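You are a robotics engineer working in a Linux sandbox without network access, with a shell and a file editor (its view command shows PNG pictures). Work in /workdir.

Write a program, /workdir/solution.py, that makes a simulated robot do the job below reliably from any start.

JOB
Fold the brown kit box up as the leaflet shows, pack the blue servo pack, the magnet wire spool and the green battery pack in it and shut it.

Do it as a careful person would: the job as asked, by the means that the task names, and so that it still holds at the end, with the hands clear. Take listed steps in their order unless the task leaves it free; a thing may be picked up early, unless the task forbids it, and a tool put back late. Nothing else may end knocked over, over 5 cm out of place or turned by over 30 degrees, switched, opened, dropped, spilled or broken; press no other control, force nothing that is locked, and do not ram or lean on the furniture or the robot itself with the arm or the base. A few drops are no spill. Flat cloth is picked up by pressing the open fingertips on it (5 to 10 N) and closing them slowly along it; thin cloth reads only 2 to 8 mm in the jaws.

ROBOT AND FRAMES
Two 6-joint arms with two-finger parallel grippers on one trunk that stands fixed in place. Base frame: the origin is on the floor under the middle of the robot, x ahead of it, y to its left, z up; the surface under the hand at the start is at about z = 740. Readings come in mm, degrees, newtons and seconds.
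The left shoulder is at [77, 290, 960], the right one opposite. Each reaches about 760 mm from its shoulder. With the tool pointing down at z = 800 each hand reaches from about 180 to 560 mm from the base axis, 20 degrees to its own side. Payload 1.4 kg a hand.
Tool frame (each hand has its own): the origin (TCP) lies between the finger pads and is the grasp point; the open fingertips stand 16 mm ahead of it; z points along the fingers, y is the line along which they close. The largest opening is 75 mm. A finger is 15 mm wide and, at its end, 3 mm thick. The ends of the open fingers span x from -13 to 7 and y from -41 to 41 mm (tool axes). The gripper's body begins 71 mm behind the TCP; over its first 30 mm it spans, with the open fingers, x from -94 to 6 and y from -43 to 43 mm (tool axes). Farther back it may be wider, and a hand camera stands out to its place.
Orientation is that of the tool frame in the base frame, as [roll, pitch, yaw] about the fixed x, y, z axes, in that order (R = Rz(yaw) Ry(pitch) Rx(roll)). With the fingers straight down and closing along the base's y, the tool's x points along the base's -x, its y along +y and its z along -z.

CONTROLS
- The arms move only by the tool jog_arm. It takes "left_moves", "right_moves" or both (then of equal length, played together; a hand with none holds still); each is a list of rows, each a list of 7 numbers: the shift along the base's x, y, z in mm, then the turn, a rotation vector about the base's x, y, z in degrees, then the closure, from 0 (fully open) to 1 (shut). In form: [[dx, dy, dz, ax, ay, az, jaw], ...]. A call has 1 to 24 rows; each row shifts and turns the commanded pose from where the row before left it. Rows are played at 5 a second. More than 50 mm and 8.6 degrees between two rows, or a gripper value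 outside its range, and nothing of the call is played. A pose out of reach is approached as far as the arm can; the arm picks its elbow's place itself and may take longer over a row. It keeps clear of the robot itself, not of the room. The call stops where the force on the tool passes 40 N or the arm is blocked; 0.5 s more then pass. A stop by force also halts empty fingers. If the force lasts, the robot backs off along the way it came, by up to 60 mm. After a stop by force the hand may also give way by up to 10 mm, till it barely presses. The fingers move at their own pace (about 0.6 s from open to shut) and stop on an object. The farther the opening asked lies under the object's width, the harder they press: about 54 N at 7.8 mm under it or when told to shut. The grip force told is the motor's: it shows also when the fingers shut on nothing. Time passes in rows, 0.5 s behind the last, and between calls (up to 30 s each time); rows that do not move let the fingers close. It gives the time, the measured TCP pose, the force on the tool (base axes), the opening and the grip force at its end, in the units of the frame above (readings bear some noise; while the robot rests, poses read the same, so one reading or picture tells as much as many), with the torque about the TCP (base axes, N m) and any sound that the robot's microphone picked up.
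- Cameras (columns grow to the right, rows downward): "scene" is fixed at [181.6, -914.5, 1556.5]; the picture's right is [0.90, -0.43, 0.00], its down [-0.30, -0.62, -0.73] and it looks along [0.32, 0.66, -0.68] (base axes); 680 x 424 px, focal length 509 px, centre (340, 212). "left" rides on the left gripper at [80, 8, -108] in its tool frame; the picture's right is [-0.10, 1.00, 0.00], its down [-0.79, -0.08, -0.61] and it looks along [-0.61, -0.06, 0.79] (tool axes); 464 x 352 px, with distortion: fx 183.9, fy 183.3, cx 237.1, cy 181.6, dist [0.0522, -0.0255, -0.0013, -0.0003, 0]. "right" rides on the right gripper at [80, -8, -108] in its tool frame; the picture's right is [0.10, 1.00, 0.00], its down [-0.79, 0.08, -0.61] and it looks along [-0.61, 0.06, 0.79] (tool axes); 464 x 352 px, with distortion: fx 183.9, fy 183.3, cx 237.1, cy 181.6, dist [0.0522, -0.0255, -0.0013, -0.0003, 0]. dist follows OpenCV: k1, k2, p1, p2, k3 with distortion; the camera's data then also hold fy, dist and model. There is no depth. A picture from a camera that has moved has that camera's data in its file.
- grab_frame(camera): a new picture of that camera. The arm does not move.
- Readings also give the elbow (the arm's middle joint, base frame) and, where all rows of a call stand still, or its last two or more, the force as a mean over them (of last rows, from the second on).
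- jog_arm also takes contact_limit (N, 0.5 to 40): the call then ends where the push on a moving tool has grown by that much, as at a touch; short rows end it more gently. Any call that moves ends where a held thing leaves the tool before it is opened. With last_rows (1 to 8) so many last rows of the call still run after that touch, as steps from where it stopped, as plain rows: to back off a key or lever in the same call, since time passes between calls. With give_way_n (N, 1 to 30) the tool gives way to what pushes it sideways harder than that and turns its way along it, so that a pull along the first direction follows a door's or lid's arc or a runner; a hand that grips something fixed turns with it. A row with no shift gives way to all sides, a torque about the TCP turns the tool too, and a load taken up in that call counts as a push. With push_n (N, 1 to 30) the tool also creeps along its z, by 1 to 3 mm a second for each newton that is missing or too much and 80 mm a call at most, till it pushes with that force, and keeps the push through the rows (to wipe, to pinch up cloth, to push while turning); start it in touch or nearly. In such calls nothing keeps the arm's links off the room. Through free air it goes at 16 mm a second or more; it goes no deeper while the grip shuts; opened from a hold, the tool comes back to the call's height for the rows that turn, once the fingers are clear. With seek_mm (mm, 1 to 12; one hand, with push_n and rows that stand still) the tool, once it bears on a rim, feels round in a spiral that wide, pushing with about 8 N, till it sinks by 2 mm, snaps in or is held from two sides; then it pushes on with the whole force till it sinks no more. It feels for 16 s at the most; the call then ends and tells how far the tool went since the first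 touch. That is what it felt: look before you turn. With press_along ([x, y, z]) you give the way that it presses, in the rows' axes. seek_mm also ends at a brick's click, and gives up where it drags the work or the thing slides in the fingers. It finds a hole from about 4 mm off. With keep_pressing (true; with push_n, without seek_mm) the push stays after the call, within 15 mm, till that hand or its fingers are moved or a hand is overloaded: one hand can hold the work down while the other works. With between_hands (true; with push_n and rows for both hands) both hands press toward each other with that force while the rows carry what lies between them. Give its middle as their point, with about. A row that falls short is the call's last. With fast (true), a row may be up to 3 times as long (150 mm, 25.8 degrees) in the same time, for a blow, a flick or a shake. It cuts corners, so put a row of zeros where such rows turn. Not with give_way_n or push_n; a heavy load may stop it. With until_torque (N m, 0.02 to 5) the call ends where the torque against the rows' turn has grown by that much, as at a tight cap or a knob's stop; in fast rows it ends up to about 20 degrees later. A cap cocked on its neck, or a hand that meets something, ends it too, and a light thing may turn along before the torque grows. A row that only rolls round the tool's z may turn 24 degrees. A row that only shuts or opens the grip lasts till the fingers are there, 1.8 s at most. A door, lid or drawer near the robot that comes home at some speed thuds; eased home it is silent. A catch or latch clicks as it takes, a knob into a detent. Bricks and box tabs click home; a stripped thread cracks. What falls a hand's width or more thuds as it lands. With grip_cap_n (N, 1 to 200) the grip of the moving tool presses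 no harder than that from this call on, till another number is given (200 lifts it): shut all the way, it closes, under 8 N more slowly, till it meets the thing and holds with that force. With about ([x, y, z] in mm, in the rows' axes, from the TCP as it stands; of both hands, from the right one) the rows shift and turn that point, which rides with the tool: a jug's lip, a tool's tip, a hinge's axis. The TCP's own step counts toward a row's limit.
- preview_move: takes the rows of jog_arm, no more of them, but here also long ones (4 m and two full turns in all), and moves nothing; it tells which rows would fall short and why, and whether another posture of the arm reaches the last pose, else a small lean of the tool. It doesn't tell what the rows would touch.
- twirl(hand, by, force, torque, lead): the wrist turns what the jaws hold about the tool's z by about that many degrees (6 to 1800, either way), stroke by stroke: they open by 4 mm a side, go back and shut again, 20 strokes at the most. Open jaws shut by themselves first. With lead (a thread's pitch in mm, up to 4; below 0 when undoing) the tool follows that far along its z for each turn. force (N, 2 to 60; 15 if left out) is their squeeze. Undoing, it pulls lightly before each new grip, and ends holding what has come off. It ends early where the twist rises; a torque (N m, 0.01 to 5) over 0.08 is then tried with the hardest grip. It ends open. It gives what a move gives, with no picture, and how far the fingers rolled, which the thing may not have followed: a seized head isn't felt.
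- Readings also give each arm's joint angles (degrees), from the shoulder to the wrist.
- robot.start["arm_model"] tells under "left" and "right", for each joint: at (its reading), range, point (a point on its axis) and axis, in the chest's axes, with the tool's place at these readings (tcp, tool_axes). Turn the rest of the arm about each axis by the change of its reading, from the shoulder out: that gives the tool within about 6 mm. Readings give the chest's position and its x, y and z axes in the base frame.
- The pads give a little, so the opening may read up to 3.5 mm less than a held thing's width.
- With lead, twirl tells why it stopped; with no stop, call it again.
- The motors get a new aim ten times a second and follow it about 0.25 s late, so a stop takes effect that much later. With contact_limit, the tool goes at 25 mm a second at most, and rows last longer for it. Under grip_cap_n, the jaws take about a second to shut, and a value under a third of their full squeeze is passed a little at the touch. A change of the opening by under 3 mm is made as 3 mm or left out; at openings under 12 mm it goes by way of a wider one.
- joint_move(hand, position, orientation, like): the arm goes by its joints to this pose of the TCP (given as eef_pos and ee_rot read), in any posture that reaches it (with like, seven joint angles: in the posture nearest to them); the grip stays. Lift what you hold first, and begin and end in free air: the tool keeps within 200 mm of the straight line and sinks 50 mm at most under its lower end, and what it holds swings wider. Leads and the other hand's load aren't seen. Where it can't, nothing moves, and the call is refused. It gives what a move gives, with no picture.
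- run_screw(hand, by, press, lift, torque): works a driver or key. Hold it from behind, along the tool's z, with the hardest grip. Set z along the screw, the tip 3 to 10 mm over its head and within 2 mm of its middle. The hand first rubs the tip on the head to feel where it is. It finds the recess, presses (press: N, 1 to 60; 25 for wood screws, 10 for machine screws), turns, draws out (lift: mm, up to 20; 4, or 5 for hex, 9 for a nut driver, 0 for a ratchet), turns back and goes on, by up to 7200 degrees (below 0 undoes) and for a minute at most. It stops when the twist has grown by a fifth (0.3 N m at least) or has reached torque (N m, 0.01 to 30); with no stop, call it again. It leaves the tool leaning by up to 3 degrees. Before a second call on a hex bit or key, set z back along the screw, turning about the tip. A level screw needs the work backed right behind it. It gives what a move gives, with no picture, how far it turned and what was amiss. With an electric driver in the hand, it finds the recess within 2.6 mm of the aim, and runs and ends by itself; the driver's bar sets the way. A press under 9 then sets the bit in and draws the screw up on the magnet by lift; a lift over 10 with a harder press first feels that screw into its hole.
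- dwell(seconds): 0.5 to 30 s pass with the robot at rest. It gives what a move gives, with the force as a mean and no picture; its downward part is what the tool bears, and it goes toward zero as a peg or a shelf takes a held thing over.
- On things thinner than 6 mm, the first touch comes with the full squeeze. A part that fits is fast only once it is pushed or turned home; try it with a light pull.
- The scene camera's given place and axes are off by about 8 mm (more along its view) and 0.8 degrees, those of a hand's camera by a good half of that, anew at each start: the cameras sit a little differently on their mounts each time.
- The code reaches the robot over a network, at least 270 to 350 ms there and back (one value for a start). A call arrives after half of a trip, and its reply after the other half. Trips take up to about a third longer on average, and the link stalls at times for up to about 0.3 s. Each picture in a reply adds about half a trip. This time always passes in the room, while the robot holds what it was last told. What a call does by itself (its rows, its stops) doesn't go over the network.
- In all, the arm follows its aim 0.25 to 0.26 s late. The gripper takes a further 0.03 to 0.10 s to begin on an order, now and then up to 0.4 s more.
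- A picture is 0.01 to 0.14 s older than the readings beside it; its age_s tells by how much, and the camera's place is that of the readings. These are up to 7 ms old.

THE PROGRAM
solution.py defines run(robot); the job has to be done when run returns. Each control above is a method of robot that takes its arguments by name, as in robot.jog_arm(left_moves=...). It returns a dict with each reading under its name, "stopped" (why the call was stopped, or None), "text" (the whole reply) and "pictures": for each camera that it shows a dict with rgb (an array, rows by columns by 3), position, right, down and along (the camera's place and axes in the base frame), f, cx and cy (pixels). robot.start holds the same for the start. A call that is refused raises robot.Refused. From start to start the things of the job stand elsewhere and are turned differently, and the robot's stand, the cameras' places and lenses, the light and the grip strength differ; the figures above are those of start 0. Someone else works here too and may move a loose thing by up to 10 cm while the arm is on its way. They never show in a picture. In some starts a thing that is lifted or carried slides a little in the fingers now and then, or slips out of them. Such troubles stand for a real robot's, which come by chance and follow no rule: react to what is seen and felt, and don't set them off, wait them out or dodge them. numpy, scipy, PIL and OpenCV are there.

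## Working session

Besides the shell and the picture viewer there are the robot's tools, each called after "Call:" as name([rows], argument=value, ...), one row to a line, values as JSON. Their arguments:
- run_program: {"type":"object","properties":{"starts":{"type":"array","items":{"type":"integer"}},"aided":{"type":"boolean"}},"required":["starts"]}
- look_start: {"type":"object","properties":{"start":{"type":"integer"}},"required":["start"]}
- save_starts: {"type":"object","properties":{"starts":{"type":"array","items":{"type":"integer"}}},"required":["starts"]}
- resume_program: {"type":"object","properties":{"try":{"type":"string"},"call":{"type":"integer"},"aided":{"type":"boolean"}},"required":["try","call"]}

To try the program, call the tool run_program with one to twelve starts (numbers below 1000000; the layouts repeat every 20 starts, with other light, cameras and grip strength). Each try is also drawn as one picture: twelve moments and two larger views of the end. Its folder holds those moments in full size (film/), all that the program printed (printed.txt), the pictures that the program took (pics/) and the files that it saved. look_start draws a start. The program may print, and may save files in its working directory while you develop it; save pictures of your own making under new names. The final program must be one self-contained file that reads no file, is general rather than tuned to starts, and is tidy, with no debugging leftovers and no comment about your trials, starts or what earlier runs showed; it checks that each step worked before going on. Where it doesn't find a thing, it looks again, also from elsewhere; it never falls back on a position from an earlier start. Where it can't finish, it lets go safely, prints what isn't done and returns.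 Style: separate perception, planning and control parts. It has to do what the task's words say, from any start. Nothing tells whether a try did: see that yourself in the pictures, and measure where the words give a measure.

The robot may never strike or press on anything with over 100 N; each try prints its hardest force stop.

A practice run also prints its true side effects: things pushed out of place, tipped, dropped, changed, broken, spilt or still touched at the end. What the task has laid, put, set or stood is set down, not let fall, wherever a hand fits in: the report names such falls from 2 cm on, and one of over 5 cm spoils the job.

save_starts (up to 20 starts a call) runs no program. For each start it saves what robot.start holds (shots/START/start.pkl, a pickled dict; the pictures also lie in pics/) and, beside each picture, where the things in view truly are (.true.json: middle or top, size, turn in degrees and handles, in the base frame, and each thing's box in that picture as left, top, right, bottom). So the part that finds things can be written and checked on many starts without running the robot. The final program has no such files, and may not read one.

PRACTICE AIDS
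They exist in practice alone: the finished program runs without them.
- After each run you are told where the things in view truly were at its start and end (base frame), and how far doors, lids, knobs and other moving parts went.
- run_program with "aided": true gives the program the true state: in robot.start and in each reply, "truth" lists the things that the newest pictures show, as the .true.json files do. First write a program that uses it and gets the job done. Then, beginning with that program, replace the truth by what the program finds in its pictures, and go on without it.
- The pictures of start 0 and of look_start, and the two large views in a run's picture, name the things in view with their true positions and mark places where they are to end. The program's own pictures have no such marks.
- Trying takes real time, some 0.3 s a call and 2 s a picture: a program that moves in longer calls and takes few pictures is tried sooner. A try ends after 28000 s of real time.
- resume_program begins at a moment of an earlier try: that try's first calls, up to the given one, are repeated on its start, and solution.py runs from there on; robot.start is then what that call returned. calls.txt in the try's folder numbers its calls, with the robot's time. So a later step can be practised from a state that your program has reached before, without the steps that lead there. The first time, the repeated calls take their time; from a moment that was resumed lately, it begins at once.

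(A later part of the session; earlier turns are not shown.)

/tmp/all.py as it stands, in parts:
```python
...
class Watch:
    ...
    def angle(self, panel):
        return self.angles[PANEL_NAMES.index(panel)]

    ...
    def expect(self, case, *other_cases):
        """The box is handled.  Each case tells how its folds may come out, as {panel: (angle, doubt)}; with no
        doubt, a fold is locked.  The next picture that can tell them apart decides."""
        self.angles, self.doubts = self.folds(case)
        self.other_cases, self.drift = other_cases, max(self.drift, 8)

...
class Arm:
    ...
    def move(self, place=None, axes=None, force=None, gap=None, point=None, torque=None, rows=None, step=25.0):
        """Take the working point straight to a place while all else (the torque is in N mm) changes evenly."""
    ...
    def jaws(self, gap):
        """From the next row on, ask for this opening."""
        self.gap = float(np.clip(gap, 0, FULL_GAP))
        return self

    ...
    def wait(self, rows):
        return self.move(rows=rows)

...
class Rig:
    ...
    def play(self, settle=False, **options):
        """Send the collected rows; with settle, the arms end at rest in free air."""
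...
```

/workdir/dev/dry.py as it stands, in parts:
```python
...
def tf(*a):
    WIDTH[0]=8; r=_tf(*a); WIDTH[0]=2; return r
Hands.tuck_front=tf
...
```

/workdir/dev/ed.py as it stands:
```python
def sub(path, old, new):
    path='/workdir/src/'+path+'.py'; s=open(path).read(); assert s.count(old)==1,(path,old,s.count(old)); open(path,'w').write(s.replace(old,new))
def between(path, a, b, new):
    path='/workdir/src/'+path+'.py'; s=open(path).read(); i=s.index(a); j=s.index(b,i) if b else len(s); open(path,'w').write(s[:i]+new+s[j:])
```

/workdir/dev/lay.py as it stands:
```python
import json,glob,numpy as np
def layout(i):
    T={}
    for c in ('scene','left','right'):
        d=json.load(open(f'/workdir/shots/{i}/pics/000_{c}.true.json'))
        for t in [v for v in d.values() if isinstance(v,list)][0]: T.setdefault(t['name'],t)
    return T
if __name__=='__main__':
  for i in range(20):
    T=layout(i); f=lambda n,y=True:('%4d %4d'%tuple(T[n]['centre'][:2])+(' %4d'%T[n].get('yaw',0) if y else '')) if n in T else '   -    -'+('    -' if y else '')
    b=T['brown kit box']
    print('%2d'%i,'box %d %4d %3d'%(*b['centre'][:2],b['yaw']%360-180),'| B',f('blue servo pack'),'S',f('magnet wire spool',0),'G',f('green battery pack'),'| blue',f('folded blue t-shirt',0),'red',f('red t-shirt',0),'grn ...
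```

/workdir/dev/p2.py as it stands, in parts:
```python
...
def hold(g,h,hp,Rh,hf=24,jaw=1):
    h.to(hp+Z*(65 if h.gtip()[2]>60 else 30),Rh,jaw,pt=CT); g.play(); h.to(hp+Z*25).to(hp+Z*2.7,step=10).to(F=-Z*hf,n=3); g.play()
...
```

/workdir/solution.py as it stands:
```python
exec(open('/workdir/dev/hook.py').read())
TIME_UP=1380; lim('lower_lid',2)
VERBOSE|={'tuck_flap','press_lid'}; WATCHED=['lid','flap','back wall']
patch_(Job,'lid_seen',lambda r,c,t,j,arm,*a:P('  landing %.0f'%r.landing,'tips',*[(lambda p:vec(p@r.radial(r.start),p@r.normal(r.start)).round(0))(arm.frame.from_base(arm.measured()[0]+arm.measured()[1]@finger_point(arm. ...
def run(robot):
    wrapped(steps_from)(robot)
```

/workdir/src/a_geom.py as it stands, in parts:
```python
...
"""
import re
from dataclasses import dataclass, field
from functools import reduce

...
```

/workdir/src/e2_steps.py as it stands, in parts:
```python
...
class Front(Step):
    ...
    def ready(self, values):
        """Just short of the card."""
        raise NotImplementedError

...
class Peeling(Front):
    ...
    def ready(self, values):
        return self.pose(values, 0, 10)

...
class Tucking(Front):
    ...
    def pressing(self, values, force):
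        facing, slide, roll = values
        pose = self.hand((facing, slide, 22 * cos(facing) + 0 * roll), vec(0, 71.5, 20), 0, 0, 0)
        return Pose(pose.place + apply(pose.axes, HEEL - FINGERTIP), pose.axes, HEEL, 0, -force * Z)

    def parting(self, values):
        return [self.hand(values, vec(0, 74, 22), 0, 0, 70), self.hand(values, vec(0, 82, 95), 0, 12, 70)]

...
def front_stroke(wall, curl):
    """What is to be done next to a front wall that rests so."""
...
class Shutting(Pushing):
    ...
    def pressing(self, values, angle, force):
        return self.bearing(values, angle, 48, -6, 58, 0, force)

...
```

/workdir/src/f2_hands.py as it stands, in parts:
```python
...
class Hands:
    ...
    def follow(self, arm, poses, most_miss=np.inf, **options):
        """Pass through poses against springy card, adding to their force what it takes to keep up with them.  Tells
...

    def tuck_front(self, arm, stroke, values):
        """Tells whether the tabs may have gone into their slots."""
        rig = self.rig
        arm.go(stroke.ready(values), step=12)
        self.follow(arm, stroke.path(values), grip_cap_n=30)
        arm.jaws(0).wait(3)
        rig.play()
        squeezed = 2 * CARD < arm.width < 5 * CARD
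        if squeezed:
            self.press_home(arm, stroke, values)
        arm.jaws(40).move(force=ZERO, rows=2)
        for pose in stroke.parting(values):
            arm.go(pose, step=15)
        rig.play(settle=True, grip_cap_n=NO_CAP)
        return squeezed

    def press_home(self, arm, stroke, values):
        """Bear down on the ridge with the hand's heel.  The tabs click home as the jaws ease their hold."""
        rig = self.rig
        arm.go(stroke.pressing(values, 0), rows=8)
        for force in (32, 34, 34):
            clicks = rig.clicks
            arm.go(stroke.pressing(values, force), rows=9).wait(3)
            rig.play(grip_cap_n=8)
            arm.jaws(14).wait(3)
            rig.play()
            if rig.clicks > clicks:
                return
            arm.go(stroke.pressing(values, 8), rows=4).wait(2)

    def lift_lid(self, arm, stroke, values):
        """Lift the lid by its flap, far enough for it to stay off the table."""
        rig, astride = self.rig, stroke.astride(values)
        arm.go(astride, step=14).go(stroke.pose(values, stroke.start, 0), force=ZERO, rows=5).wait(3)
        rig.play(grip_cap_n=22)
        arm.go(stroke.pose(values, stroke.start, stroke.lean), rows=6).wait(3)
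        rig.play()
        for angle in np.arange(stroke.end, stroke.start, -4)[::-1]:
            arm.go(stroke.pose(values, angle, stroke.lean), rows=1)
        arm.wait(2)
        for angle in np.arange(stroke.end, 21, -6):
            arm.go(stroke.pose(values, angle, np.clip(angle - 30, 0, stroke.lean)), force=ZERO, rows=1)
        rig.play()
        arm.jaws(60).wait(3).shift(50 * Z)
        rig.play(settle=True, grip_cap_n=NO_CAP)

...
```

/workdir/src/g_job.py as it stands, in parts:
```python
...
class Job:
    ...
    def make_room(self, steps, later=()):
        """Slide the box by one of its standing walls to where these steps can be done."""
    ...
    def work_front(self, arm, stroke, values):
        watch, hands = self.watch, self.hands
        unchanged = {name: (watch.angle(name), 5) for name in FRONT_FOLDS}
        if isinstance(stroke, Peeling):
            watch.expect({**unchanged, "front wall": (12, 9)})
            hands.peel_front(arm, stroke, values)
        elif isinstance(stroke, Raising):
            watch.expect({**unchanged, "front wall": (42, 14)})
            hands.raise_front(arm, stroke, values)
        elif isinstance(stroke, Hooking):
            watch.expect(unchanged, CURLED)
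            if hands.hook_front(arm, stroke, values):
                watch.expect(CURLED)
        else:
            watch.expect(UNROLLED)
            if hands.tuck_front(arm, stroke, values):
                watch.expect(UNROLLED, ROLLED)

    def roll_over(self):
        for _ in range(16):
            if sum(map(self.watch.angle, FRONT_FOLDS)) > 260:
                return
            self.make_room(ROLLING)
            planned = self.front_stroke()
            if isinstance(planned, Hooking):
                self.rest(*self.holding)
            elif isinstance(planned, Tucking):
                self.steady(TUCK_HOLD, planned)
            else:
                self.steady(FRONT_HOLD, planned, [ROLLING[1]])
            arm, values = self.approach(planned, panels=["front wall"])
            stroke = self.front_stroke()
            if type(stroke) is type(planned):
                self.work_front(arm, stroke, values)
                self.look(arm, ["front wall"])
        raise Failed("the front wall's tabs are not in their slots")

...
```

```bash
cd /workdir; cp -r src old/src_c21a; cat > /tmp/e1.py <<'EOF'
exec(open('/workdir/dev/ed.py').read())
between('f2_hands','    def tuck_front(','    def lift_lid(','''    def tuck_front(self, arm, stroke, values):
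        """Tells whether the tabs were heard to click into their slots."""
        rig, clicks, path = self.rig, self.rig.clicks, stroke.path(values)
        arm.go(stroke.ready(values), step=12)
        self.follow(arm, path, grip_cap_n=30)
        for force in (32, 30, 28):
            if self.squeeze_front(arm, path[-1]):
                self.press_home(arm, stroke, values, force)
            if rig.clicks > clicks or not 2 * CARD < arm.width < 7 * CARD:
                break
            arm.go(path[-1], gap=14, rows=8)
        arm.jaws(40).move(force=ZERO, rows=2)
        for pose in stroke.parting(values):
            arm.go(pose, step=15)
        rig.play(settle=True, grip_cap_n=NO_CAP)
        return rig.clicks > clicks

    def squeeze_front(self, arm, pose):
        """Squeeze the inner wall against the ear and the front wall; if it drags, from deeper down and harder.  Tells
        whether the three are between the jaws."""
        for grip in (30, 45, NO_CAP):
            arm.jaws(0).wait(3)
            self.rig.play(grip_cap_n=grip)
            if arm.width < 3.6 * CARD or grip == NO_CAP:
                return 2 * CARD < arm.width < 5 * CARD
            arm.jaws(arm.width + 4).go(pose, gap=arm.gap, force=pose.push - 4 * Z, rows=4)

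    def press_home(self, arm, stroke, values, force):
        """Bear down on the ridge with the hand's heel.  The tabs click home as the jaws ease their hold.  The robot may
        end this push as that of a blocked arm."""
        arm.go(stroke.pressing(values, 0), rows=8).go(stroke.pressing(values, force), rows=9).wait(3).jaws(14).wait(4)
        with suppress(Stopped):
            self.rig.play(grip_cap_n=8)

''')
sub('a_geom','import re\n','import re\nfrom contextlib import suppress\n')
sub('g_job','''                watch.expect(UNROLLED, ROLLED)
''','''                watch.expect(ROLLED)
''')
sub('g_job','''        for _ in range(16):
            if sum(map(self.watch.angle, FRONT_FOLDS)) > 260:
                return
            self.make_room(ROLLING)
            planned = self.front_stroke()
''','''        """The front wall springs back from upright unless the tabs hold it."""
        for _ in range(16):
            if isinstance(self.front_stroke(), Tucking) and self.watch.angle("front wall") > 80:
                return self.watch.expect(ROLLED)
            self.make_room(ROLLING)
            planned = self.front_stroke()
''')
sub('g_job','''            if type(stroke) is type(planned):
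''','''            if type(stroke) is type(planned) and stroke.wall < 80:
''')
EOF
python /tmp/e1.py; sed -i 's/^    WIDTH\[0\]=8; r=_tf(\*a); WIDTH\[0\]=2; return r/    WIDTH[0]=8; r=_tf(*a); WIDTH[0]=2; return True/' dev/dry.py; grep -n "WIDTH\[0\]=8" dev/dry.py
for s in 3 6; do echo == $s; awk '/snapshot 5/,/snapshot 8/' runs/083_start$s/out.txt | cut -c1-200; done
```

```text
41:    WIDTH[0]=8; r=_tf(*a); WIDTH[0]=2; return True
== 3
340/812 == snapshot 5
342/817  parts l gree (562,-139,-77) T(545,-137,-77) blue (525,136,-19) T(526,123,157) magn (535,1,-38) T(527,-9,-102)
342/817 PICK_UP blue servo pack l [0, 0] 3 1 1 1 3 0 room 10 44
347/827  see l m0.75/148 (277,-17,6) z-3 T(307,-48,3) 
348/830 SET_DOWN  l [0, 0] 3 1 1 1 3 0 room 10
349/832 NOTE [('left hand out of reach, approached as far as the arm can', "row 7 (row 7: the arm would meet the robot's body; short by 5.0 mm 
351/835  parts l blue - T(-43,-5,-182)
351/835 == snapshot 6
355/846  parts r gree (551,-117,-76) T(545,-137,-77) magn (527,12,-100) T(527,-9,-102)
355/846 PICK_UP magnet wire spool r [0, 0] 27 0 52 -0 -0 22 room 19 48
360/856  see r m0.80/80 (305,-31,5) z-0 T(307,-48,3) 
361/858 SET_DOWN  r [0, 0] 27 0 52 -0 -0 22 room 19
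364/864  parts r magn (41,-2,22)in T(32,-5,-92)
364/864 == snapshot 7
366/872  parts r gree (546,-119,-74) T(545,-137,-77)
366/872 PICK_UP green battery pack r [0, 0] 1 -2 0 -1 -0 -1 room 7 32
371/882  see r m0.96/117 (304,-34,6) z+0 T(307,-48,3) 
371/882 SET_DOWN  r [0, 0] 1 -2 0 -1 -0 -1 room 7
373/887 STOP ('the part has come down on something',)
373/887 LETGO
374/890 SET_DOWN  r [0, 0] 1 -2 0 -1 -0 -1 room 7
377/897  parts r gree (545,-124,-74) T(544,-145,-78)
380/903  see r m0.81/108 (304,-35,6) z+0 T(307,-48,3) 
382/907  parts r gree (544,-125,-74) T(544,-145,-78)
382/907 PICK_UP green battery pack r [0, 0] 1 -1 -0 -1 -1 -4 room 8 32
387/918  see r m0.94/117 (304,-34,6) z+1 T(307,-48,3) 
387/918 SET_DOWN  r [0, 0] 1 -1 -0 -1 -1 -4 room 8
389/923 STOP ('the part has come down on something',)
389/923 LETGO
390/927 SET_DOWN  r [0, 0] 1 -1 -0 -1 -1 -4 room 8
393/933  parts r gree (540,-130,-72) T(539,-150,-77)
396/940  see r m0.88/120 (304,-35,6) z+0 T(307,-48,3) 
398/947  parts r gree (540,-131,-75) T(539,-150,-77)
398/947 PICK_UP green battery pack r [180, 0] 3 0 -1 -0 -1 -1 room 7 32
403/958  see r m0.96/119 (304,-33,6) z+1 T(307,-48,3) 
403/958 SET_DOWN  r [180, 0] 3 0 -1 -0 -1 -1 room 7
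405/964 STOP ('the part has come down on something',)
405/964 LETGO
406/968 SET_DOWN  r [180, 0] 3 0 -1 -0 -1 -1 room 7
409/974  parts r gree (535,-132,-76) T(536,-153,-78)
412/980  see r m0.80/71 (304,-34,6) z-0 T(307,-48,3) 
415/992  parts r gree (537,-135,-74) T(536,-153,-78)
415/992 PICK_UP green battery pack r [0, 0] 1 1 -1 -0 -1 -2 room 6 32
420/1003  see r m0.96/119 (304,-33,6) z+0 T(307,-48,3) 
420/1003 SET_DOWN  r [0, 0] 1 1 -1 -0 -1 -2 room 6
422/1008 STOP ('the part has come down on something',)
422/1008 FAILED packing the green battery pack the part has come down on something
422/1008 LETGO
423/1011 SET_DOWN  r [0, 0] 1 1 -1 -0 -1 -2 room 6
426/1018  parts r gree (534,-138,-77) T(533,-158,-79)
427/1021 == snapshot 8
== 6
429/1057 == snapshot 5
432/1065  parts l gree - T(574,-161,86) blue (600,80,-60) T(599,72,-62) magn (587,-17,36) T(586,-22,109)
432/1065 PICK_UP blue servo pack l [0, 180] 33 -0 2 1 1 4 room 13 44
437/1076  see l m0.38/31 NONE T(302,51,23) 
439/1079  see l m0.90/99 (298,54,24) z+3 T(302,51,23) 
439/1079 SET_DOWN  l [0, 180] 33 -0 2 1 1 4 room 13
442/1088  parts l blue (-30,-30,184)in T(-22,-32,-179)
442/1088 == snapshot 6
444/1094  parts l gree (590,-161,-94) T(574,-161,86) magn (598,-15,-29) T(586,-22,109)
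444/1094 PICK_UP magnet wire spool l [0, 0] 37 0 -72 -2 1 4 room 22 48
449/1104  see l m0.79/75 (303,56,24) z+5 T(302,51,23) 
449/1104 SET_DOWN  l [0, 0] 37 0 -72 -2 1 4 room 22
452/1111  parts l magn - T(31,-0,146)z766
452/1111 == snapshot 7
455/1121  parts r gree (578,-148,-94) T(574,-161,86)
455/1121 PICK_UP green battery pack r [0, 0] -4 -5 -2 -1 -0 -5 room 12 32
460/1134  see r m0.91/118 (299,62,24) z+5 T(302,51,23) 
460/1134 SET_DOWN  r [0, 0] -4 -5 -2 -1 -0 -5 room 12
463/1140  parts r gree (-33,26,-5)in T(-33,26,-186)
463/1140 == snapshot 8
```

```bash
cd /workdir; cat dev/rp.py; cat dev/ov.py; python dev/rp.py 083 3 pics 347 351 360 371; cp view/a.png view/b.png; python dev/rp.py 083 6 pics 439 442 449 452 460 463
```

```text
"""rp.py RUN START a b [panels]: per call, the calibrated fingertip in the true box frame;  rp.py RUN START pics i j k: contact sheet"""
import sys; sys.path.insert(0,'/workdir/dev')
from data import *
d=glob.glob('/workdir/runs/%03d_start%s'%(int(sys.argv[1]),sys.argv[2]))[0]; log=pickle.load(open(d+'/log.pkl','rb'))
SHORT=dict(zip(PANEL_NAMES,'floor fw wt iw bw lid flap fs ffe fbe fwg ns nfe nbe nwg'.split()))
base=0
if os.path.exists(d+'/base.txt'): base=int(open(d+'/base.txt').read())
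if sys.argv[3]=='pics':
    ims=[]
    for i in map(int,sys.argv[4:]):
        k,kw,r=log[i-base]; cam,data=list(r['pictures'].items())[0]; im=np.asarray(data['rgb'],np.uint8)[...,::-1]
        im=im[::-1,::-1].copy() if cam!='scene' else cv2.resize(im[60:320,70:413],(464,352)); cv2.putText(im,'%d %s'%(i,cam),(4,18),0,.55,(0,255,255),2); ims.append(im)
    grid(ims,min(3,len(ims))); sys.exit()
sn=sorted(glob.glob(d+'/snap_*.pkl')); off={h:pickle.load(open(sn[0],'rb'))['cams'][h][0] for h in HANDS} if sn else pickle.load(open(d+'/off.pkl','rb'))
a,b=map(int,sys.argv[3:5]); W=sys.argv[5].split(',') if sys.argv[5:] else []; T={}
for i,(k,kw,r) in enumerate(log):
    seen={tname(t['name']):t for t in r.get('truth',[])}; T.update(seen)
    if not a<=i+base<=b: continue
    f=T['floor']; f=Frame(vec(*f['centre'][:2],740),wrap(f['yaw']+180)); s='%d %s'%(i+base,k[:4]+' '+kw.get('camera',''))
    for h in HANDS:
        if kw.get(h+'_moves'):
            q=Chain(h).joints(*read_pose(r,h)); p,ax=Chain(h,off[h]).tcp(q); A=f.axes.T@ax
            w=r[h+'_gripper_width']; s+='%s n%d %s%s z%s w%.0f/%.0f G%.0f F%s'%(h[0],len(kw[h+'_moves']),f.from_base(p+ax@(FINGERTIP-w/2*Y)).round(0),f.from_base(p+ax@(FINGERTIP+w/2*Y)).round(0),np.degrees(np.arcsin(A[:2,2])).round(0),w,75*(1-kw[h+'_moves'][-1][6]),r[h+'_finger_force'],(f.axes.T@vec(*r[h+'_contact_force'])).round(0))
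    if k=='jog_arm': print(re.sub(r'\[ ','[',re.sub(' +',' ',s.replace('jog_','').replace('. ',' ').replace('.]',']'))),'(%.0f,%.0f,%.0f)'%(*f.origin[:2],f.yaw),*['%s=%.0f'%(SHORT[n],t['now']) for n,t in seen.items() if SHORT.get(n) in W and 'now' in t],r.get('heard') or '',(r.get('stopped') or '')[11:60])
"""ov.py RUN START snap i j k: fit with the true folds, overlay"""
import sys; sys.path.insert(0,'/workdir/dev')
from data import *
def load(run,start,snap):
    d=glob.glob('/workdir/runs/%03d_start%s'%(run,start))[0]; log=pickle.load(open(d+'/log.pkl','rb'))
    base=int(open(d+'/base.txt').read()) if os.path.exists(d+'/base.txt') else 0
    st=pickle.load(open(d+'/snap_%s.pkl'%snap,'rb')); w=Watch.__new__(Watch); w.cameras={}
    for h in HANDS:
        c=w.cameras[h]=HandCamera.__new__(HandCamera); c.hand=h; c.chain=Chain(h,st['cams'][h][0]); c.mount=Eye(*st['cams'][h][1:3]); c.stated=Eye(*st['cams'][h][3:])
    w.palettes={h:Palette(**p) for h,p in st['pal'].items()}; w.latest={}; w.frame=Frame(**st['frame']); w.drift,w.angles,w.doubts=st['drift'],st['angles'],st['doubts']; w.other_cases=[]; w.places={}; w.packed={}
    T=dict(pickle.load(open(open(d+'/snapfrom.txt').read(),'rb'))['T']) if base else {}; out={}
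    for i,(k,kw,r) in enumerate(log):
        T.update({tname(t['name']):t for t in r.get('truth',[])})
        if k=='grab_frame' and kw['camera']!='scene':
            b=T['floor']; out[i+base]=(kw['camera'],r['pictures'][kw['camera']],Frame(vec(*b['centre'][:2],740),wrap(b['yaw']+180)),vec(*[T.get(n,{}).get('now',0) if n!='floor' else 0 for n in PANEL_NAMES]))
    return w,out
if __name__=='__main__':
    w,out=load(int(sys.argv[1]),sys.argv[2],sys.argv[3]); ims=[]
    for i in map(int,sys.argv[4:]):
        h,data,f,a=out[i]; p=Picture(data).tint(w.palettes[h]); w.frame=f; w.angles=a; w.doubts=np.where(np.abs(a)>3,2.,0); w.drift=12
        s=w.sight(p,w.cameras[h].eye(p),{}); ims.append(overlay(p,s.eye,s.angles,'%d m%.2f/%.0f'%(i,s.match,s.support),sc=1.1)); print(i,'%.2f'%s.match,(s.angles-a).round(0))
    grid(ims,3)
```

View /workdir/view/b.png

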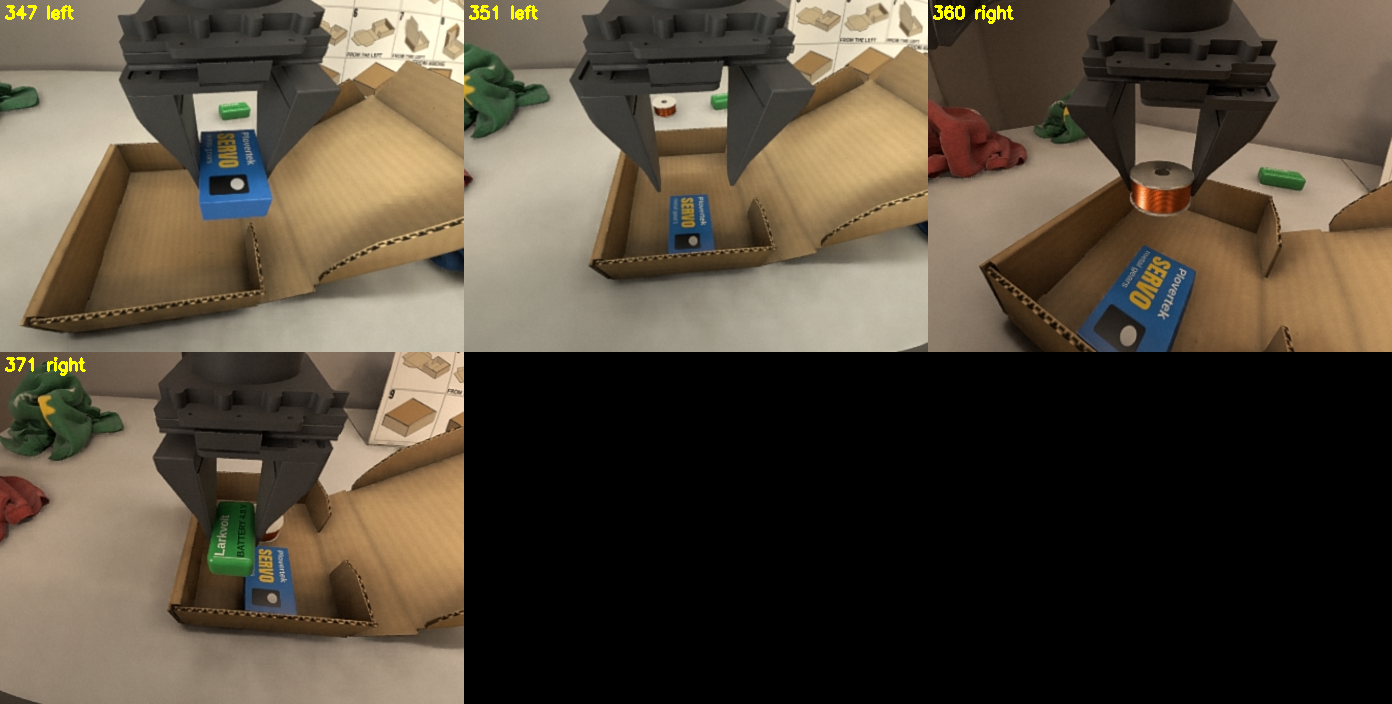

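View /workdir/view/a.png

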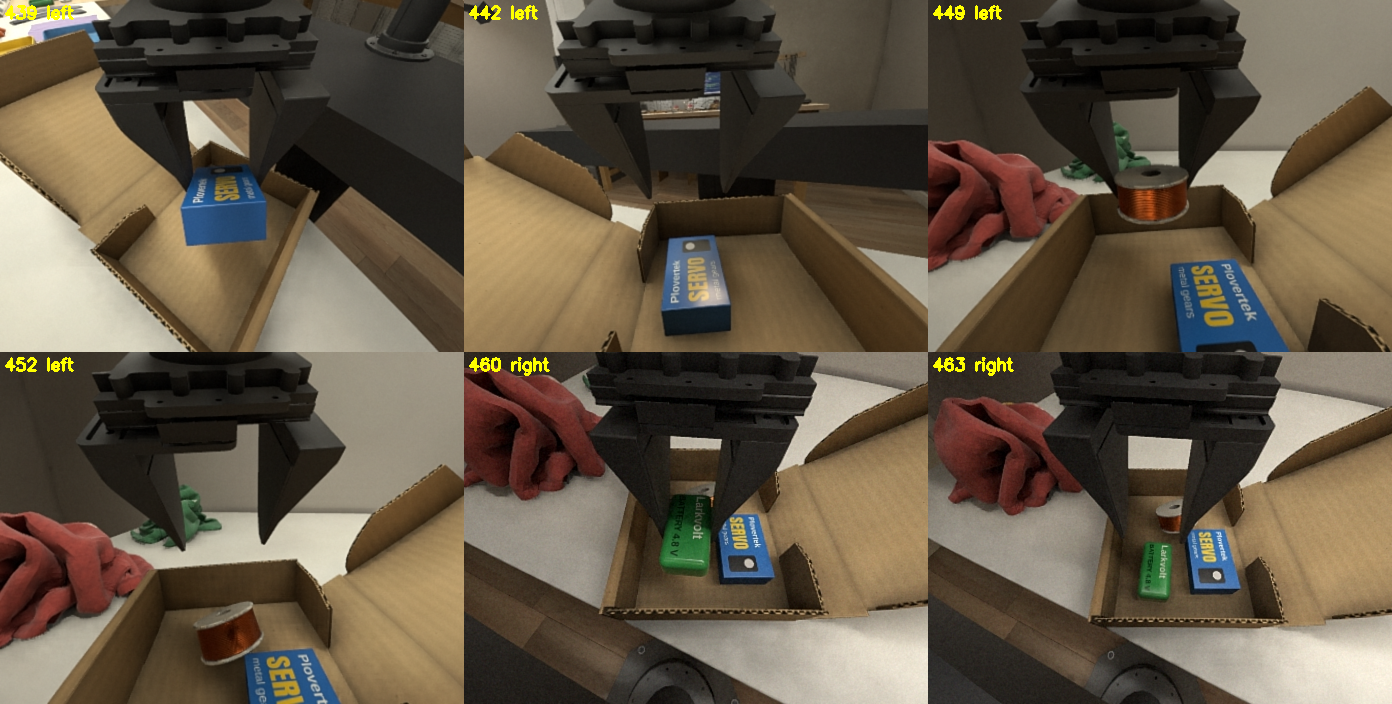

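```bash
cd /workdir; cat src/d1_sight.py src/d2_fit.py; sed -n '1,/^class Part/p' src/c_box.py
```

```text
# =====================================================================================================
# Perception: pictures and their colours
# =====================================================================================================

def chroma(rgb):
    """Warmth and greenness of colours, whatever their brightness."""
    r, g, b = np.moveaxis(np.log(rgb + 6.0), -1, 0)
    return np.stack([r - b, g - (r + b) / 2], -1)


def sample(image, pixels):
    """An image's values at a stack of pixel places; 0 outside of it."""
    flat = np.clip(pixels, -9, 9999).reshape(-1, 2).astype(np.float32)
    padded = np.vstack([flat, np.zeros((-len(flat) % 512, 2), np.float32)]).reshape(-1, 512, 2)
    values = cv2.remap(image, padded, None, cv2.INTER_LINEAR) if len(flat) else np.zeros((0, 0) + image.shape[2:])
    return values.reshape(-1, *image.shape[2:])[:len(flat)].reshape(pixels.shape[:-1] + image.shape[2:])


@dataclass
class Eye:
    """A camera's place and its axes (right, down, along)."""
    place: np.ndarray
    axes: np.ndarray

    def to_base(self, frame):
        return Eye(frame.to_base(self.place), frame.axes @ self.axes)

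    def from_base(self, frame):
        return Eye(frame.from_base(self.place), frame.axes.T @ self.axes)

    def on(self, position, axes):
        """This eye of the tool frame, with the tool at a pose."""
        return Eye(position + axes @ self.place, axes @ self.axes)

    def carrier(self, mount):
        """The pose of the tool on which this eye has that mount."""
        axes = self.axes @ mount.axes.T
        return self.place - axes @ mount.place, axes

    def moved(self, twist, pivot=ZERO):
        """Shifted and turned about a pivot by a stack of six-vectors."""
        spin = turn(twist[..., 3:])
        return Eye(pivot + twist[..., :3] + apply(spin, self.place - pivot), spin @ self.axes)

    def twist_to(self, other):
        spin = other.axes @ self.axes.T
        return np.r_[other.place - spin @ self.place, turn_of(spin)]


class Picture:
    """A picture with its lens.  After tint, card and table tell how far a pixel looks like either, and clear
    that no gripper is in the way."""

    def __init__(self, data):
        self.rgb = cv2.GaussianBlur(np.asarray(data["rgb"], np.float32), (0, 0), 0.7)
        self.light = np.log(self.rgb.mean(-1) + 6)
        self.chroma = chroma(self.rgb)
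        self.focal, self.centre = vec(data["f"], data.get("fy", data["f"])), vec(data["cx"], data["cy"])
        self.distortion = vec(*data.get("dist", [0] * 5))
        axes = Rotation.from_matrix(vec(data["right"], data["down"], data["along"]).T).as_matrix()
        self.eye = Eye(vec(*data["position"]), axes)
        self.hue = self.card = self.table = self.clear = None

    def project(self, eye, points):
        """Pixel places of points; what lies behind the camera comes out far outside of the picture."""
        local = (points - eye.place[..., None, :]) @ eye.axes
        x, y = np.moveaxis(local[..., :2] / np.maximum(local[..., 2:], 1), -1, 0)
        square = np.minimum(x * x + y * y, 3)
        k1, k2, p1, p2, k3 = self.distortion
        scale = 1 + square * (k1 + square * (k2 + square * k3)) + 2 * p1 * y + 2 * p2 * x
        return np.stack([x * scale + p2 * square, y * scale + p1 * square], -1) * self.focal + self.centre

    def tint(self, palette):
        way = palette.card - palette.table
        self.hue = off = self.chroma - palette.table
        warmth = off @ way / (way @ way)
        astray = np.abs(off @ vec(-way[1], way[0])) / (way @ way)
        dark = self.light < palette.light - 0.55
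        self.card = (ramp(warmth, 0.15, 0.85) * ramp(astray - 0.1 * warmth, 0.3, 0.18) * ramp(warmth, 2.6, 2.1)).astype(np.float32)
        self.table = (ramp(np.abs(warmth), 0.85, 0.15) * ramp(astray, 0.3, 0.18) * ~dark).astype(np.float32)
        hand = cv2.morphologyEx((dark & (np.abs(warmth - 0.15) < 0.75) & (astray < 0.3)).astype(np.uint8), cv2.MORPH_OPEN, np.ones((9, 9)))
        self.clear = 1 - cv2.dilate(hand, np.ones((7, 7))).astype(np.float32)
        return self


@dataclass
class Palette:
    """How one camera shows the table and the card, and how bright the card is."""
    table: np.ndarray
    card: np.ndarray
    light: float

    @classmethod
    def learn(cls, pictures):
        """From the work place: the table is the brightest thing there, and the card the commonest warm one."""
        spots = np.stack(np.meshgrid(np.arange(240, 620, 6.0), np.arange(-260, 260, 6.0), [TABLE_Z]), -1).reshape(-1, 3)
        colours = np.vstack([sample(picture.rgb, picture.project(picture.eye, spots)) for picture in pictures])
        colours = colours[colours.min(-1) > 0]
        light, hue = np.log(colours.mean(-1) + 6), chroma(colours)
        table = np.median(hue[colours[:, 2] >= np.percentile(colours[:, 2], 75)], 0)
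        off = hue - table
        warm = (off[:, 0] > 0.3) & (off[:, 0] < 1.2) & (np.abs(off[:, 1]) < 0.2) & (light > np.percentile(light, 90) - 1)
        if warm.sum() < 50:
            raise Failed("no card is in view")
        return cls(table, np.median(hue[warm], 0), np.median(light[warm]))


# =====================================================================================================
# Perception: the box in a picture
# =====================================================================================================

KNOWN = 4.0    # a fold that is known to within this many degrees helps to place the box
STEEPEST = 102.0    # no fold comes to rest beyond this
ALL_PANELS = list(range(len(PANELS)))


class Edges:
    """The rim points of a shape that a camera sees.  Those with no card behind them make the outline."""

    def __init__(self, picture, eye, shape, panels):
        keep = np.isin(RIMS.panel, panels) & ((RIMS.crease == 0) | (np.abs(shape.angles[RIMS.crease]) > 25))
        panel, flat, crease, slot, end = RIMS.panel[keep], RIMS.place[keep], RIMS.crease[keep] > 0, RIMS.slot[keep], RIMS.slot_end[keep]
        axes, middle = shape.axes[panel], shape.place(panel, flat)
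        outward, along = apply(axes, RIMS.normal[keep]), apply(axes, RIMS.along[keep])
        across = np.cross(along, middle - eye.place)
        across *= (np.sign((across * outward).sum(-1)) / norm(across))[:, None]
        slant = (across * axes[..., 2]).sum(-1)
        face = np.sign(slant)[:, None] * CARD / 2 * Z
        behind = shape.first_hit(eye.place, shape.place(panel, flat + face) + 4 * across, panel)
        outline = (behind > 1000) & ~slot & ~end
        hidden = shape.first_hit(eye.place, middle, panel) < np.where(crease, -5, -1)
        flat = flat + face * outline[:, None]
        points = shape.place(panel, flat)
        pixels = picture.project(eye, points)
        run, aside = (picture.project(eye, points + way) - pixels for way in (along, across))
        normal = run[:, ::-1] * vec(1, -1) / np.maximum(norm(run), 1e-6)[:, None]
        scale = (aside * normal).sum(-1)
        band = 1.2 + CARD / 2 * np.abs(scale) * np.where(slot, 1, np.abs(slant) * ~crease)
        weight = np.minimum(norm(run), 1) * np.select([end, outline | slot, crease], [2.5, 1, 0.3], 0.7)
        keep = ~hidden & (outline | crease | slot | end | (behind > 6))
        self.panel, self.flat, self.points, self.across, self.pixels, self.normal, self.band, self.weight, self.outline, self.slot, self.end = (
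            values[keep] for values in (panel, flat, points, across, pixels, normal * np.sign(scale)[:, None], band, weight, outline, slot, end))

    def profiles(self, picture, offsets):
        """How well the picture shows each edge at these offsets (-1 to 1), and whether that place can be seen."""
        def at(image, beside):
            return sample(image, self.pixels[:, None] + self.normal[:, None] * (offsets + beside)[..., None])

        band, outline, slot, end = (values[:, None] for values in (self.band, self.outline, self.slot, self.end))
        border = np.maximum(at(picture.card, -1.5) - at(picture.card, 1.5),
                            (at(picture.table, 1.5) - at(picture.table, -1.5)) * at(picture.card, -2 * band))
        before, on, after = (at(picture.light, way * band) for way in (-1, 0, 1))
        on_card = np.minimum(at(picture.card, -band - 1), at(picture.card, band + 1))
        line = np.tanh((np.abs(before - on) + np.abs(after - on)) / 0.3) * on_card
        gap = np.maximum(1 - at(picture.card, 0), np.tanh(np.abs(on - (before + after) / 2) / 0.2)) * on_card
        fit = np.select([end, outline, slot], [border, border - 0.5 * at(picture.table, -3), gap],
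                        line - 0.5 * (at(picture.table, -band - 2) + at(picture.table, band + 2)))
        return fit, at(picture.clear, 0)

    def evidence(self, picture):
        fit, seen = self.profiles(picture, vec(-1, 0, 1))
        return ((fit.max(1) - 0.3) * seen[:, 1]) @ self.weight


def pose_play(eye, slide, spin, shift, tilt, pivot=None):
    """The twists of a camera that a slid box and a camera that is off its given pose can make, one per column."""
    lever = -(eye.place if pivot is None else pivot)
    return np.column_stack([np.r_[slide * X, ZERO], np.r_[slide * Y, ZERO], np.r_[ZERO, spin * Z]]
                           + [np.r_[shift * axis, ZERO] for axis in (X, Y, Z)]
                           + [np.r_[np.cross(np.radians(tilt) * axis, lever), tilt * axis] for axis in (X, Y, Z)])


@dataclass
class Sighting:
    """The camera's pose in the box frame and the folds, how far they are in doubt, and how much of the outline
    was found where it belongs."""
    eye: Eye
    play: np.ndarray
    angles: np.ndarray
    doubts: np.ndarray
    support: float = 0.0
    match: float = 0.0
    evidence: float = 0.0

    @property
    def good(self):
        return self.match > 0.6 and self.support > 12

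    def doubt_at(self, point):
        """How far a point that is fixed to the camera may be off on the table."""
        return norm((self.play[:3].T + np.cross(np.radians(self.play[3:].T), point))[:, :2].ravel())


class BoxFit:
    """Fits an expected sighting to a picture.  The unknowns count in units of their doubt: first the columns
    of the camera's play, then the folds."""

    def __init__(self, picture, expected):
        self.picture, self.expected = picture, expected
        self.free = np.flatnonzero(expected.doubts > 0.2)
        self.twists = expected.play.shape[1]
        self.loose = [k for k in self.free if expected.doubts[k] > KNOWN]
        self.steady = sorted(set(ALL_PANELS) - {k for number in self.loose for k in carried_by(number)})
        self.start = np.zeros(self.twists + len(self.free))

    def eye(self, values):
        return self.expected.eye.moved(values[..., :self.twists] @ self.expected.play.T)

    def shape(self, values):
        angles = self.expected.angles.copy()
        angles[self.free] += self.expected.doubts[self.free] * values[self.twists:]
        return Shape(angles)

    def edges(self, values, panels=ALL_PANELS):
        return Edges(self.picture, self.eye(values), self.shape(values), panels)

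    def slopes(self, values, edges):
        """How far each edge moves in the picture for a unit of each unknown."""
        moved = [self.picture.project(self.eye(step), self.shape(step).place(edges.panel, edges.flat))
                 for step in values + 0.02 * np.eye(len(values))]
        return ((moved - edges.pixels) * edges.normal).sum(-1).T / 0.02

    def align(self, values, panels, count):
        """The likeliest camera pose for the outline, found by sampling ever more narrowly."""
        picture, edges = self.picture, self.edges(values, panels)
        points, across, weight = (column[edges.outline][::2] for column in (edges.points, edges.across, edges.weight))
        side = (picture.card - 0.5 * picture.table - 0.5 * (1 - picture.card)) * picture.clear
        random = np.random.default_rng(0)
        draws = np.vstack([values[:self.twists], 1.3 * random.normal(size=(count, self.twists))])
        for spread, margin in ((0.5, 14), (0.3, 10), (0.18, 7), (0.1, 5), (0.06, 4), (0.035, 3), (0, 2.5)):
            eyes = self.eye(draws)
            inside, outside = (sample(side, picture.project(eyes, points + way * margin * across)) for way in (-1, 1))
            merit = (np.minimum(inside, 0.3) - np.maximum(outside, -0.3) + np.maximum(inside, 0) * np.maximum(-outside, 0)) @ weight
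            best = draws[np.argsort(0.3 * (draws ** 2).sum(-1) - merit)[:count // 40]]
            draws = best[random.integers(len(best), size=count // 2) // 2] + spread * random.normal(size=(count // 2, self.twists))
            draws = np.vstack([best, draws])
        return np.r_[best[0], values[self.twists:]]

    def find_folds(self, values):
        """Search each loose fold through its range, from the floor outward."""
        values = values.copy()
        for number in self.loose:
            later = {k for other in self.loose if other > number for k in carried_by(other)}
            panels = [k for k in carried_by(number) if k not in later]
            index = self.twists + list(self.free).index(number)
            angle, doubt = self.expected.angles[number], self.expected.doubts[number]
            steps = np.arange(-2.6, np.clip((STEEPEST - angle) / doubt, 0, 2.6), 2 / doubt)
            merits = [self.edges(np.where(np.arange(len(values)) == index, step, values), panels).evidence(self.picture) for step in steps]
            values[index] = steps[np.argmax(merits - 0.5 * steps ** 2)]
        return values

    def polish(self, values, panels, reaches):
        """Draw the edges onto the nearest ones in the picture."""
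        for reach in reaches:
            edges = self.edges(values, panels)
            offsets = np.arange(-reach, reach + 0.1, 0.5)
            fit, seen = edges.profiles(self.picture, offsets)
            peak = (np.maximum(fit, 0) * seen * np.exp(-0.5 * (offsets / reach) ** 2)) ** 6
            peak *= np.abs(offsets - offsets[peak.argmax(1), None]) <= 2
            offset = peak @ offsets / (peak.sum(1) + 1e-12)
            found = (fit * seen).max(1) > 0.35
            slopes, change = self.slopes(values, edges), 0 * values
            for _ in range(4):
                weight = 0.3 * edges.weight * found / (1 + ((slopes @ change - offset) / (reach / 2.5)) ** 2)
                change = np.linalg.solve(slopes.T @ (weight[:, None] * slopes) + np.eye(len(values)), slopes.T @ (weight * offset) - values)
            values = values + change
        return values

    def sighting(self, values, foreseen=False):
        """What is known at these values; if foreseen, what would be known with all edges found."""
        edges = self.edges(values)
        fit, seen = edges.profiles(self.picture, vec(-1.5, -0.75, 0, 0.75, 1.5))
        due = edges.weight * (seen.min(1) > 0.9)
        found = due * (foreseen | (fit.max(1) > 0.35))
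        slopes = self.slopes(values, edges)
        spread = np.linalg.inv(slopes.T @ (0.1 * found[:, None] * slopes) + np.eye(len(values)))
        doubts = self.expected.doubts.copy()
        doubts[self.free] *= np.sqrt(np.diag(spread)[self.twists:])
        play = self.expected.play @ np.linalg.cholesky(spread[:self.twists, :self.twists])
        support = found @ edges.outline
        return Sighting(self.eye(values), play, self.shape(values).angles, doubts, support, support / max(due @ edges.outline, 1),
                        edges.evidence(self.picture))

    def solve(self, count=600):
        """Try several ways to begin, and keep the fit that explains the picture best."""
        starts = [self.polish(self.align(self.start, self.steady, count), self.steady, (5, 3))]
        if self.loose:
            guess = self.find_folds(self.start)
            starts += [self.align(self.start, ALL_PANELS, count), self.align(guess, ALL_PANELS, count), self.polish(guess, ALL_PANELS, (7, 5))]
        fits = [self.polish(self.find_folds(values), ALL_PANELS, (5, 4, 3, 2.5)) for values in starts]
        return self.sighting(max(fits, key=lambda values: self.edges(values).evidence(self.picture) - 0.5 * values @ values))


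# =====================================================================================================
# The box: panels on creases.  A fold angle is 0 on the flat blank and 90 on the finished box.
# =====================================================================================================

CARD = 2.7
SLOT_Y, SLOT_ENDS = 68.0, (28.0, 64.0)


@dataclass(frozen=True)
class Panel:
    """hinge is a point of the crease to the parent, out leads from it into the panel; all on the flat blank."""
    parent: str
    hinge: tuple
    out: tuple
    outline: tuple


def strip(parent, start, end, half_width, half_end=None):
    """A panel across the blank."""
    half_end = half_end or half_width
    return Panel(parent, (0, start), (0, np.sign(end - start)), ((half_width, start), (half_end, end), (-half_end, end), (-half_width, start)))


def side_panels(name, side):
    def panel(parent, hinge, out, *outline):
        return Panel(parent, (side * hinge[0], hinge[1]), (side * out[0], out[1]), tuple((side * x, y) for x, y in outline))

    wall = name + " side"
    return {wall: panel("floor", (84, 0), (1, 0), (84, -71.2), (133.4, -71.2), (133.4, 71.2), (84, 71.2)),
            name + " front ear": panel(wall, (0, 71.2), (0, 1), (87, 71.2), (131, 71.2), (131, 112), (120, 129.8), (87, 129.8)),
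            name + " back ear": panel(wall, (0, -71.2), (0, -1), (87, -71.2), (131, -71.2), (131, -108), (120, -126.4), (87, -126.4)),
            name + " wing": panel("lid", (79.5, 0), (1, 0), (79.5, -128), (93, -135), (107, -151), (121, -176), (121, -240), (79.5, -256))}


PANELS = {"floor": strip(None, -74.5, 74.5, 84), "front wall": strip("floor", 74.5, 123.7, 84),
          "wall top": strip("front wall", 123.7, 130.3, 81), "inner wall": strip("wall top", 130.3, 176, 80.5, 79.5),
          "back wall": strip("floor", -74.5, -123.7, 84), "lid": strip("back wall", -123.7, -262.7, 79.5),
          "flap": strip("lid", -262.7, -302.7, 75, 63), **side_panels("far", 1), **side_panels("near", -1)}
PANEL_NAMES = list(PANELS)
PARENTS = [PANEL_NAMES.index(panel.parent or "floor") for panel in PANELS.values()]
HINGES = vec(*[(*panel.hinge, 0) for panel in PANELS.values()])
HINGE_AXES = np.cross([(*panel.out, 0) for panel in PANELS.values()], Z)


def panel_numbers(*names):
    return [PANEL_NAMES.index(name) for name in names]


def carried_by(number):
    """A panel and all that hang on it."""
    return [number] + [k for child, parent in enumerate(PARENTS) if parent == number != child for k in carried_by(child)]


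def panel_sides(panel):
    """Start, end and outward normal of each side of a panel."""
    corners = vec(*[(*corner, 0) for corner in panel.outline])
    for a, b in zip(corners, np.roll(corners, -1, 0)):
        normal = np.cross(b - a, Z) / norm(b - a)
        yield a, b, normal * np.sign(normal @ (a - corners.mean(0)))


PANEL_BOUNDS = vec(*[([(*normal[:2], -normal @ a) for a, _, normal in panel_sides(panel)] * 2)[:6] for panel in PANELS.values()])


class Rims:
    """Points along the sides of all panels, and on the slots in the floor and their ends.  crease is the panel
    whose fold a point lies on, or 0."""

    def __init__(self, step=7.0):
        sides = [(number, a + (b - a) * share, normal) for number, panel in enumerate(PANELS.values())
                 for a, b, normal in panel_sides(panel) if norm(b - a) > 10
                 for share in np.linspace(0, 1, 2 * round(norm(b - a) / step) + 1)[1::2]]
        slots = [(0, vec(side * x, SLOT_Y, 1), Y) for side in (-1, 1) for x in np.linspace(*SLOT_ENDS, 7)[1:-1]]
        ends = [(0, vec(side * x, SLOT_Y, 1), side * way * X) for side in (-1, 1) for x, way in zip(SLOT_ENDS, (1, -1))]
        self.panel, self.place, self.normal = map(np.array, zip(*sides, *slots, *ends))
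        self.along = np.cross(Z, self.normal)
        self.slot, self.slot_end = (np.repeat([0, 1, 2], [len(sides), len(slots), len(ends)]) == k for k in (1, 2))
        beyond = np.c_[(self.place + self.normal)[:, :2], np.ones(len(self.place))]
        inside = (np.einsum("pkj,nj->npk", PANEL_BOUNDS, beyond) < 0).all(-1)
        self.crease = np.where(inside.any(1), np.maximum(inside.argmax(1), self.panel), 0)


RIMS = Rims()


class Shape:
    """The box with its panels at given fold angles, in the box frame."""

    def __init__(self, angles):
        self.angles = angles
        self.axes, self.origins = turn(HINGE_AXES, angles), np.tile(CARD / 2 * Z, (len(PANELS), 1))
        for k, parent in list(enumerate(PARENTS))[1:]:
            self.axes[k] = self.axes[parent] @ self.axes[k]
            self.origins[k] = self.origins[parent] + (self.axes[parent] - self.axes[k]) @ HINGES[k]

    def place(self, panels, flat):
        return self.origins[panels] + apply(self.axes[panels], flat)

    def rim_points(self):
        return self.place(RIMS.panel, RIMS.place)

    def first_hit(self, eye, points, skip):
        """How far behind each point its line of sight first meets a panel other than skip."""
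        local_eye = apply(np.swapaxes(self.axes, 1, 2), eye - self.origins)
        rays = (points - eye) @ self.axes
        share = -local_eye[:, 2:] / (rays[..., 2] + 1e-9)
        hits = local_eye[:, None, :2] + share[..., None] * rays[..., :2]
        inside = (hits @ np.swapaxes(PANEL_BOUNDS[..., :2], 1, 2) + PANEL_BOUNDS[:, None, :, 2] < 0).all(-1) & (share > 0)
        inside[skip, np.arange(len(points))] = False
        return (np.where(inside, share, 99).min(0) - 1) * norm(points - eye)


@dataclass(frozen=True, eq=False)
class Part:
```

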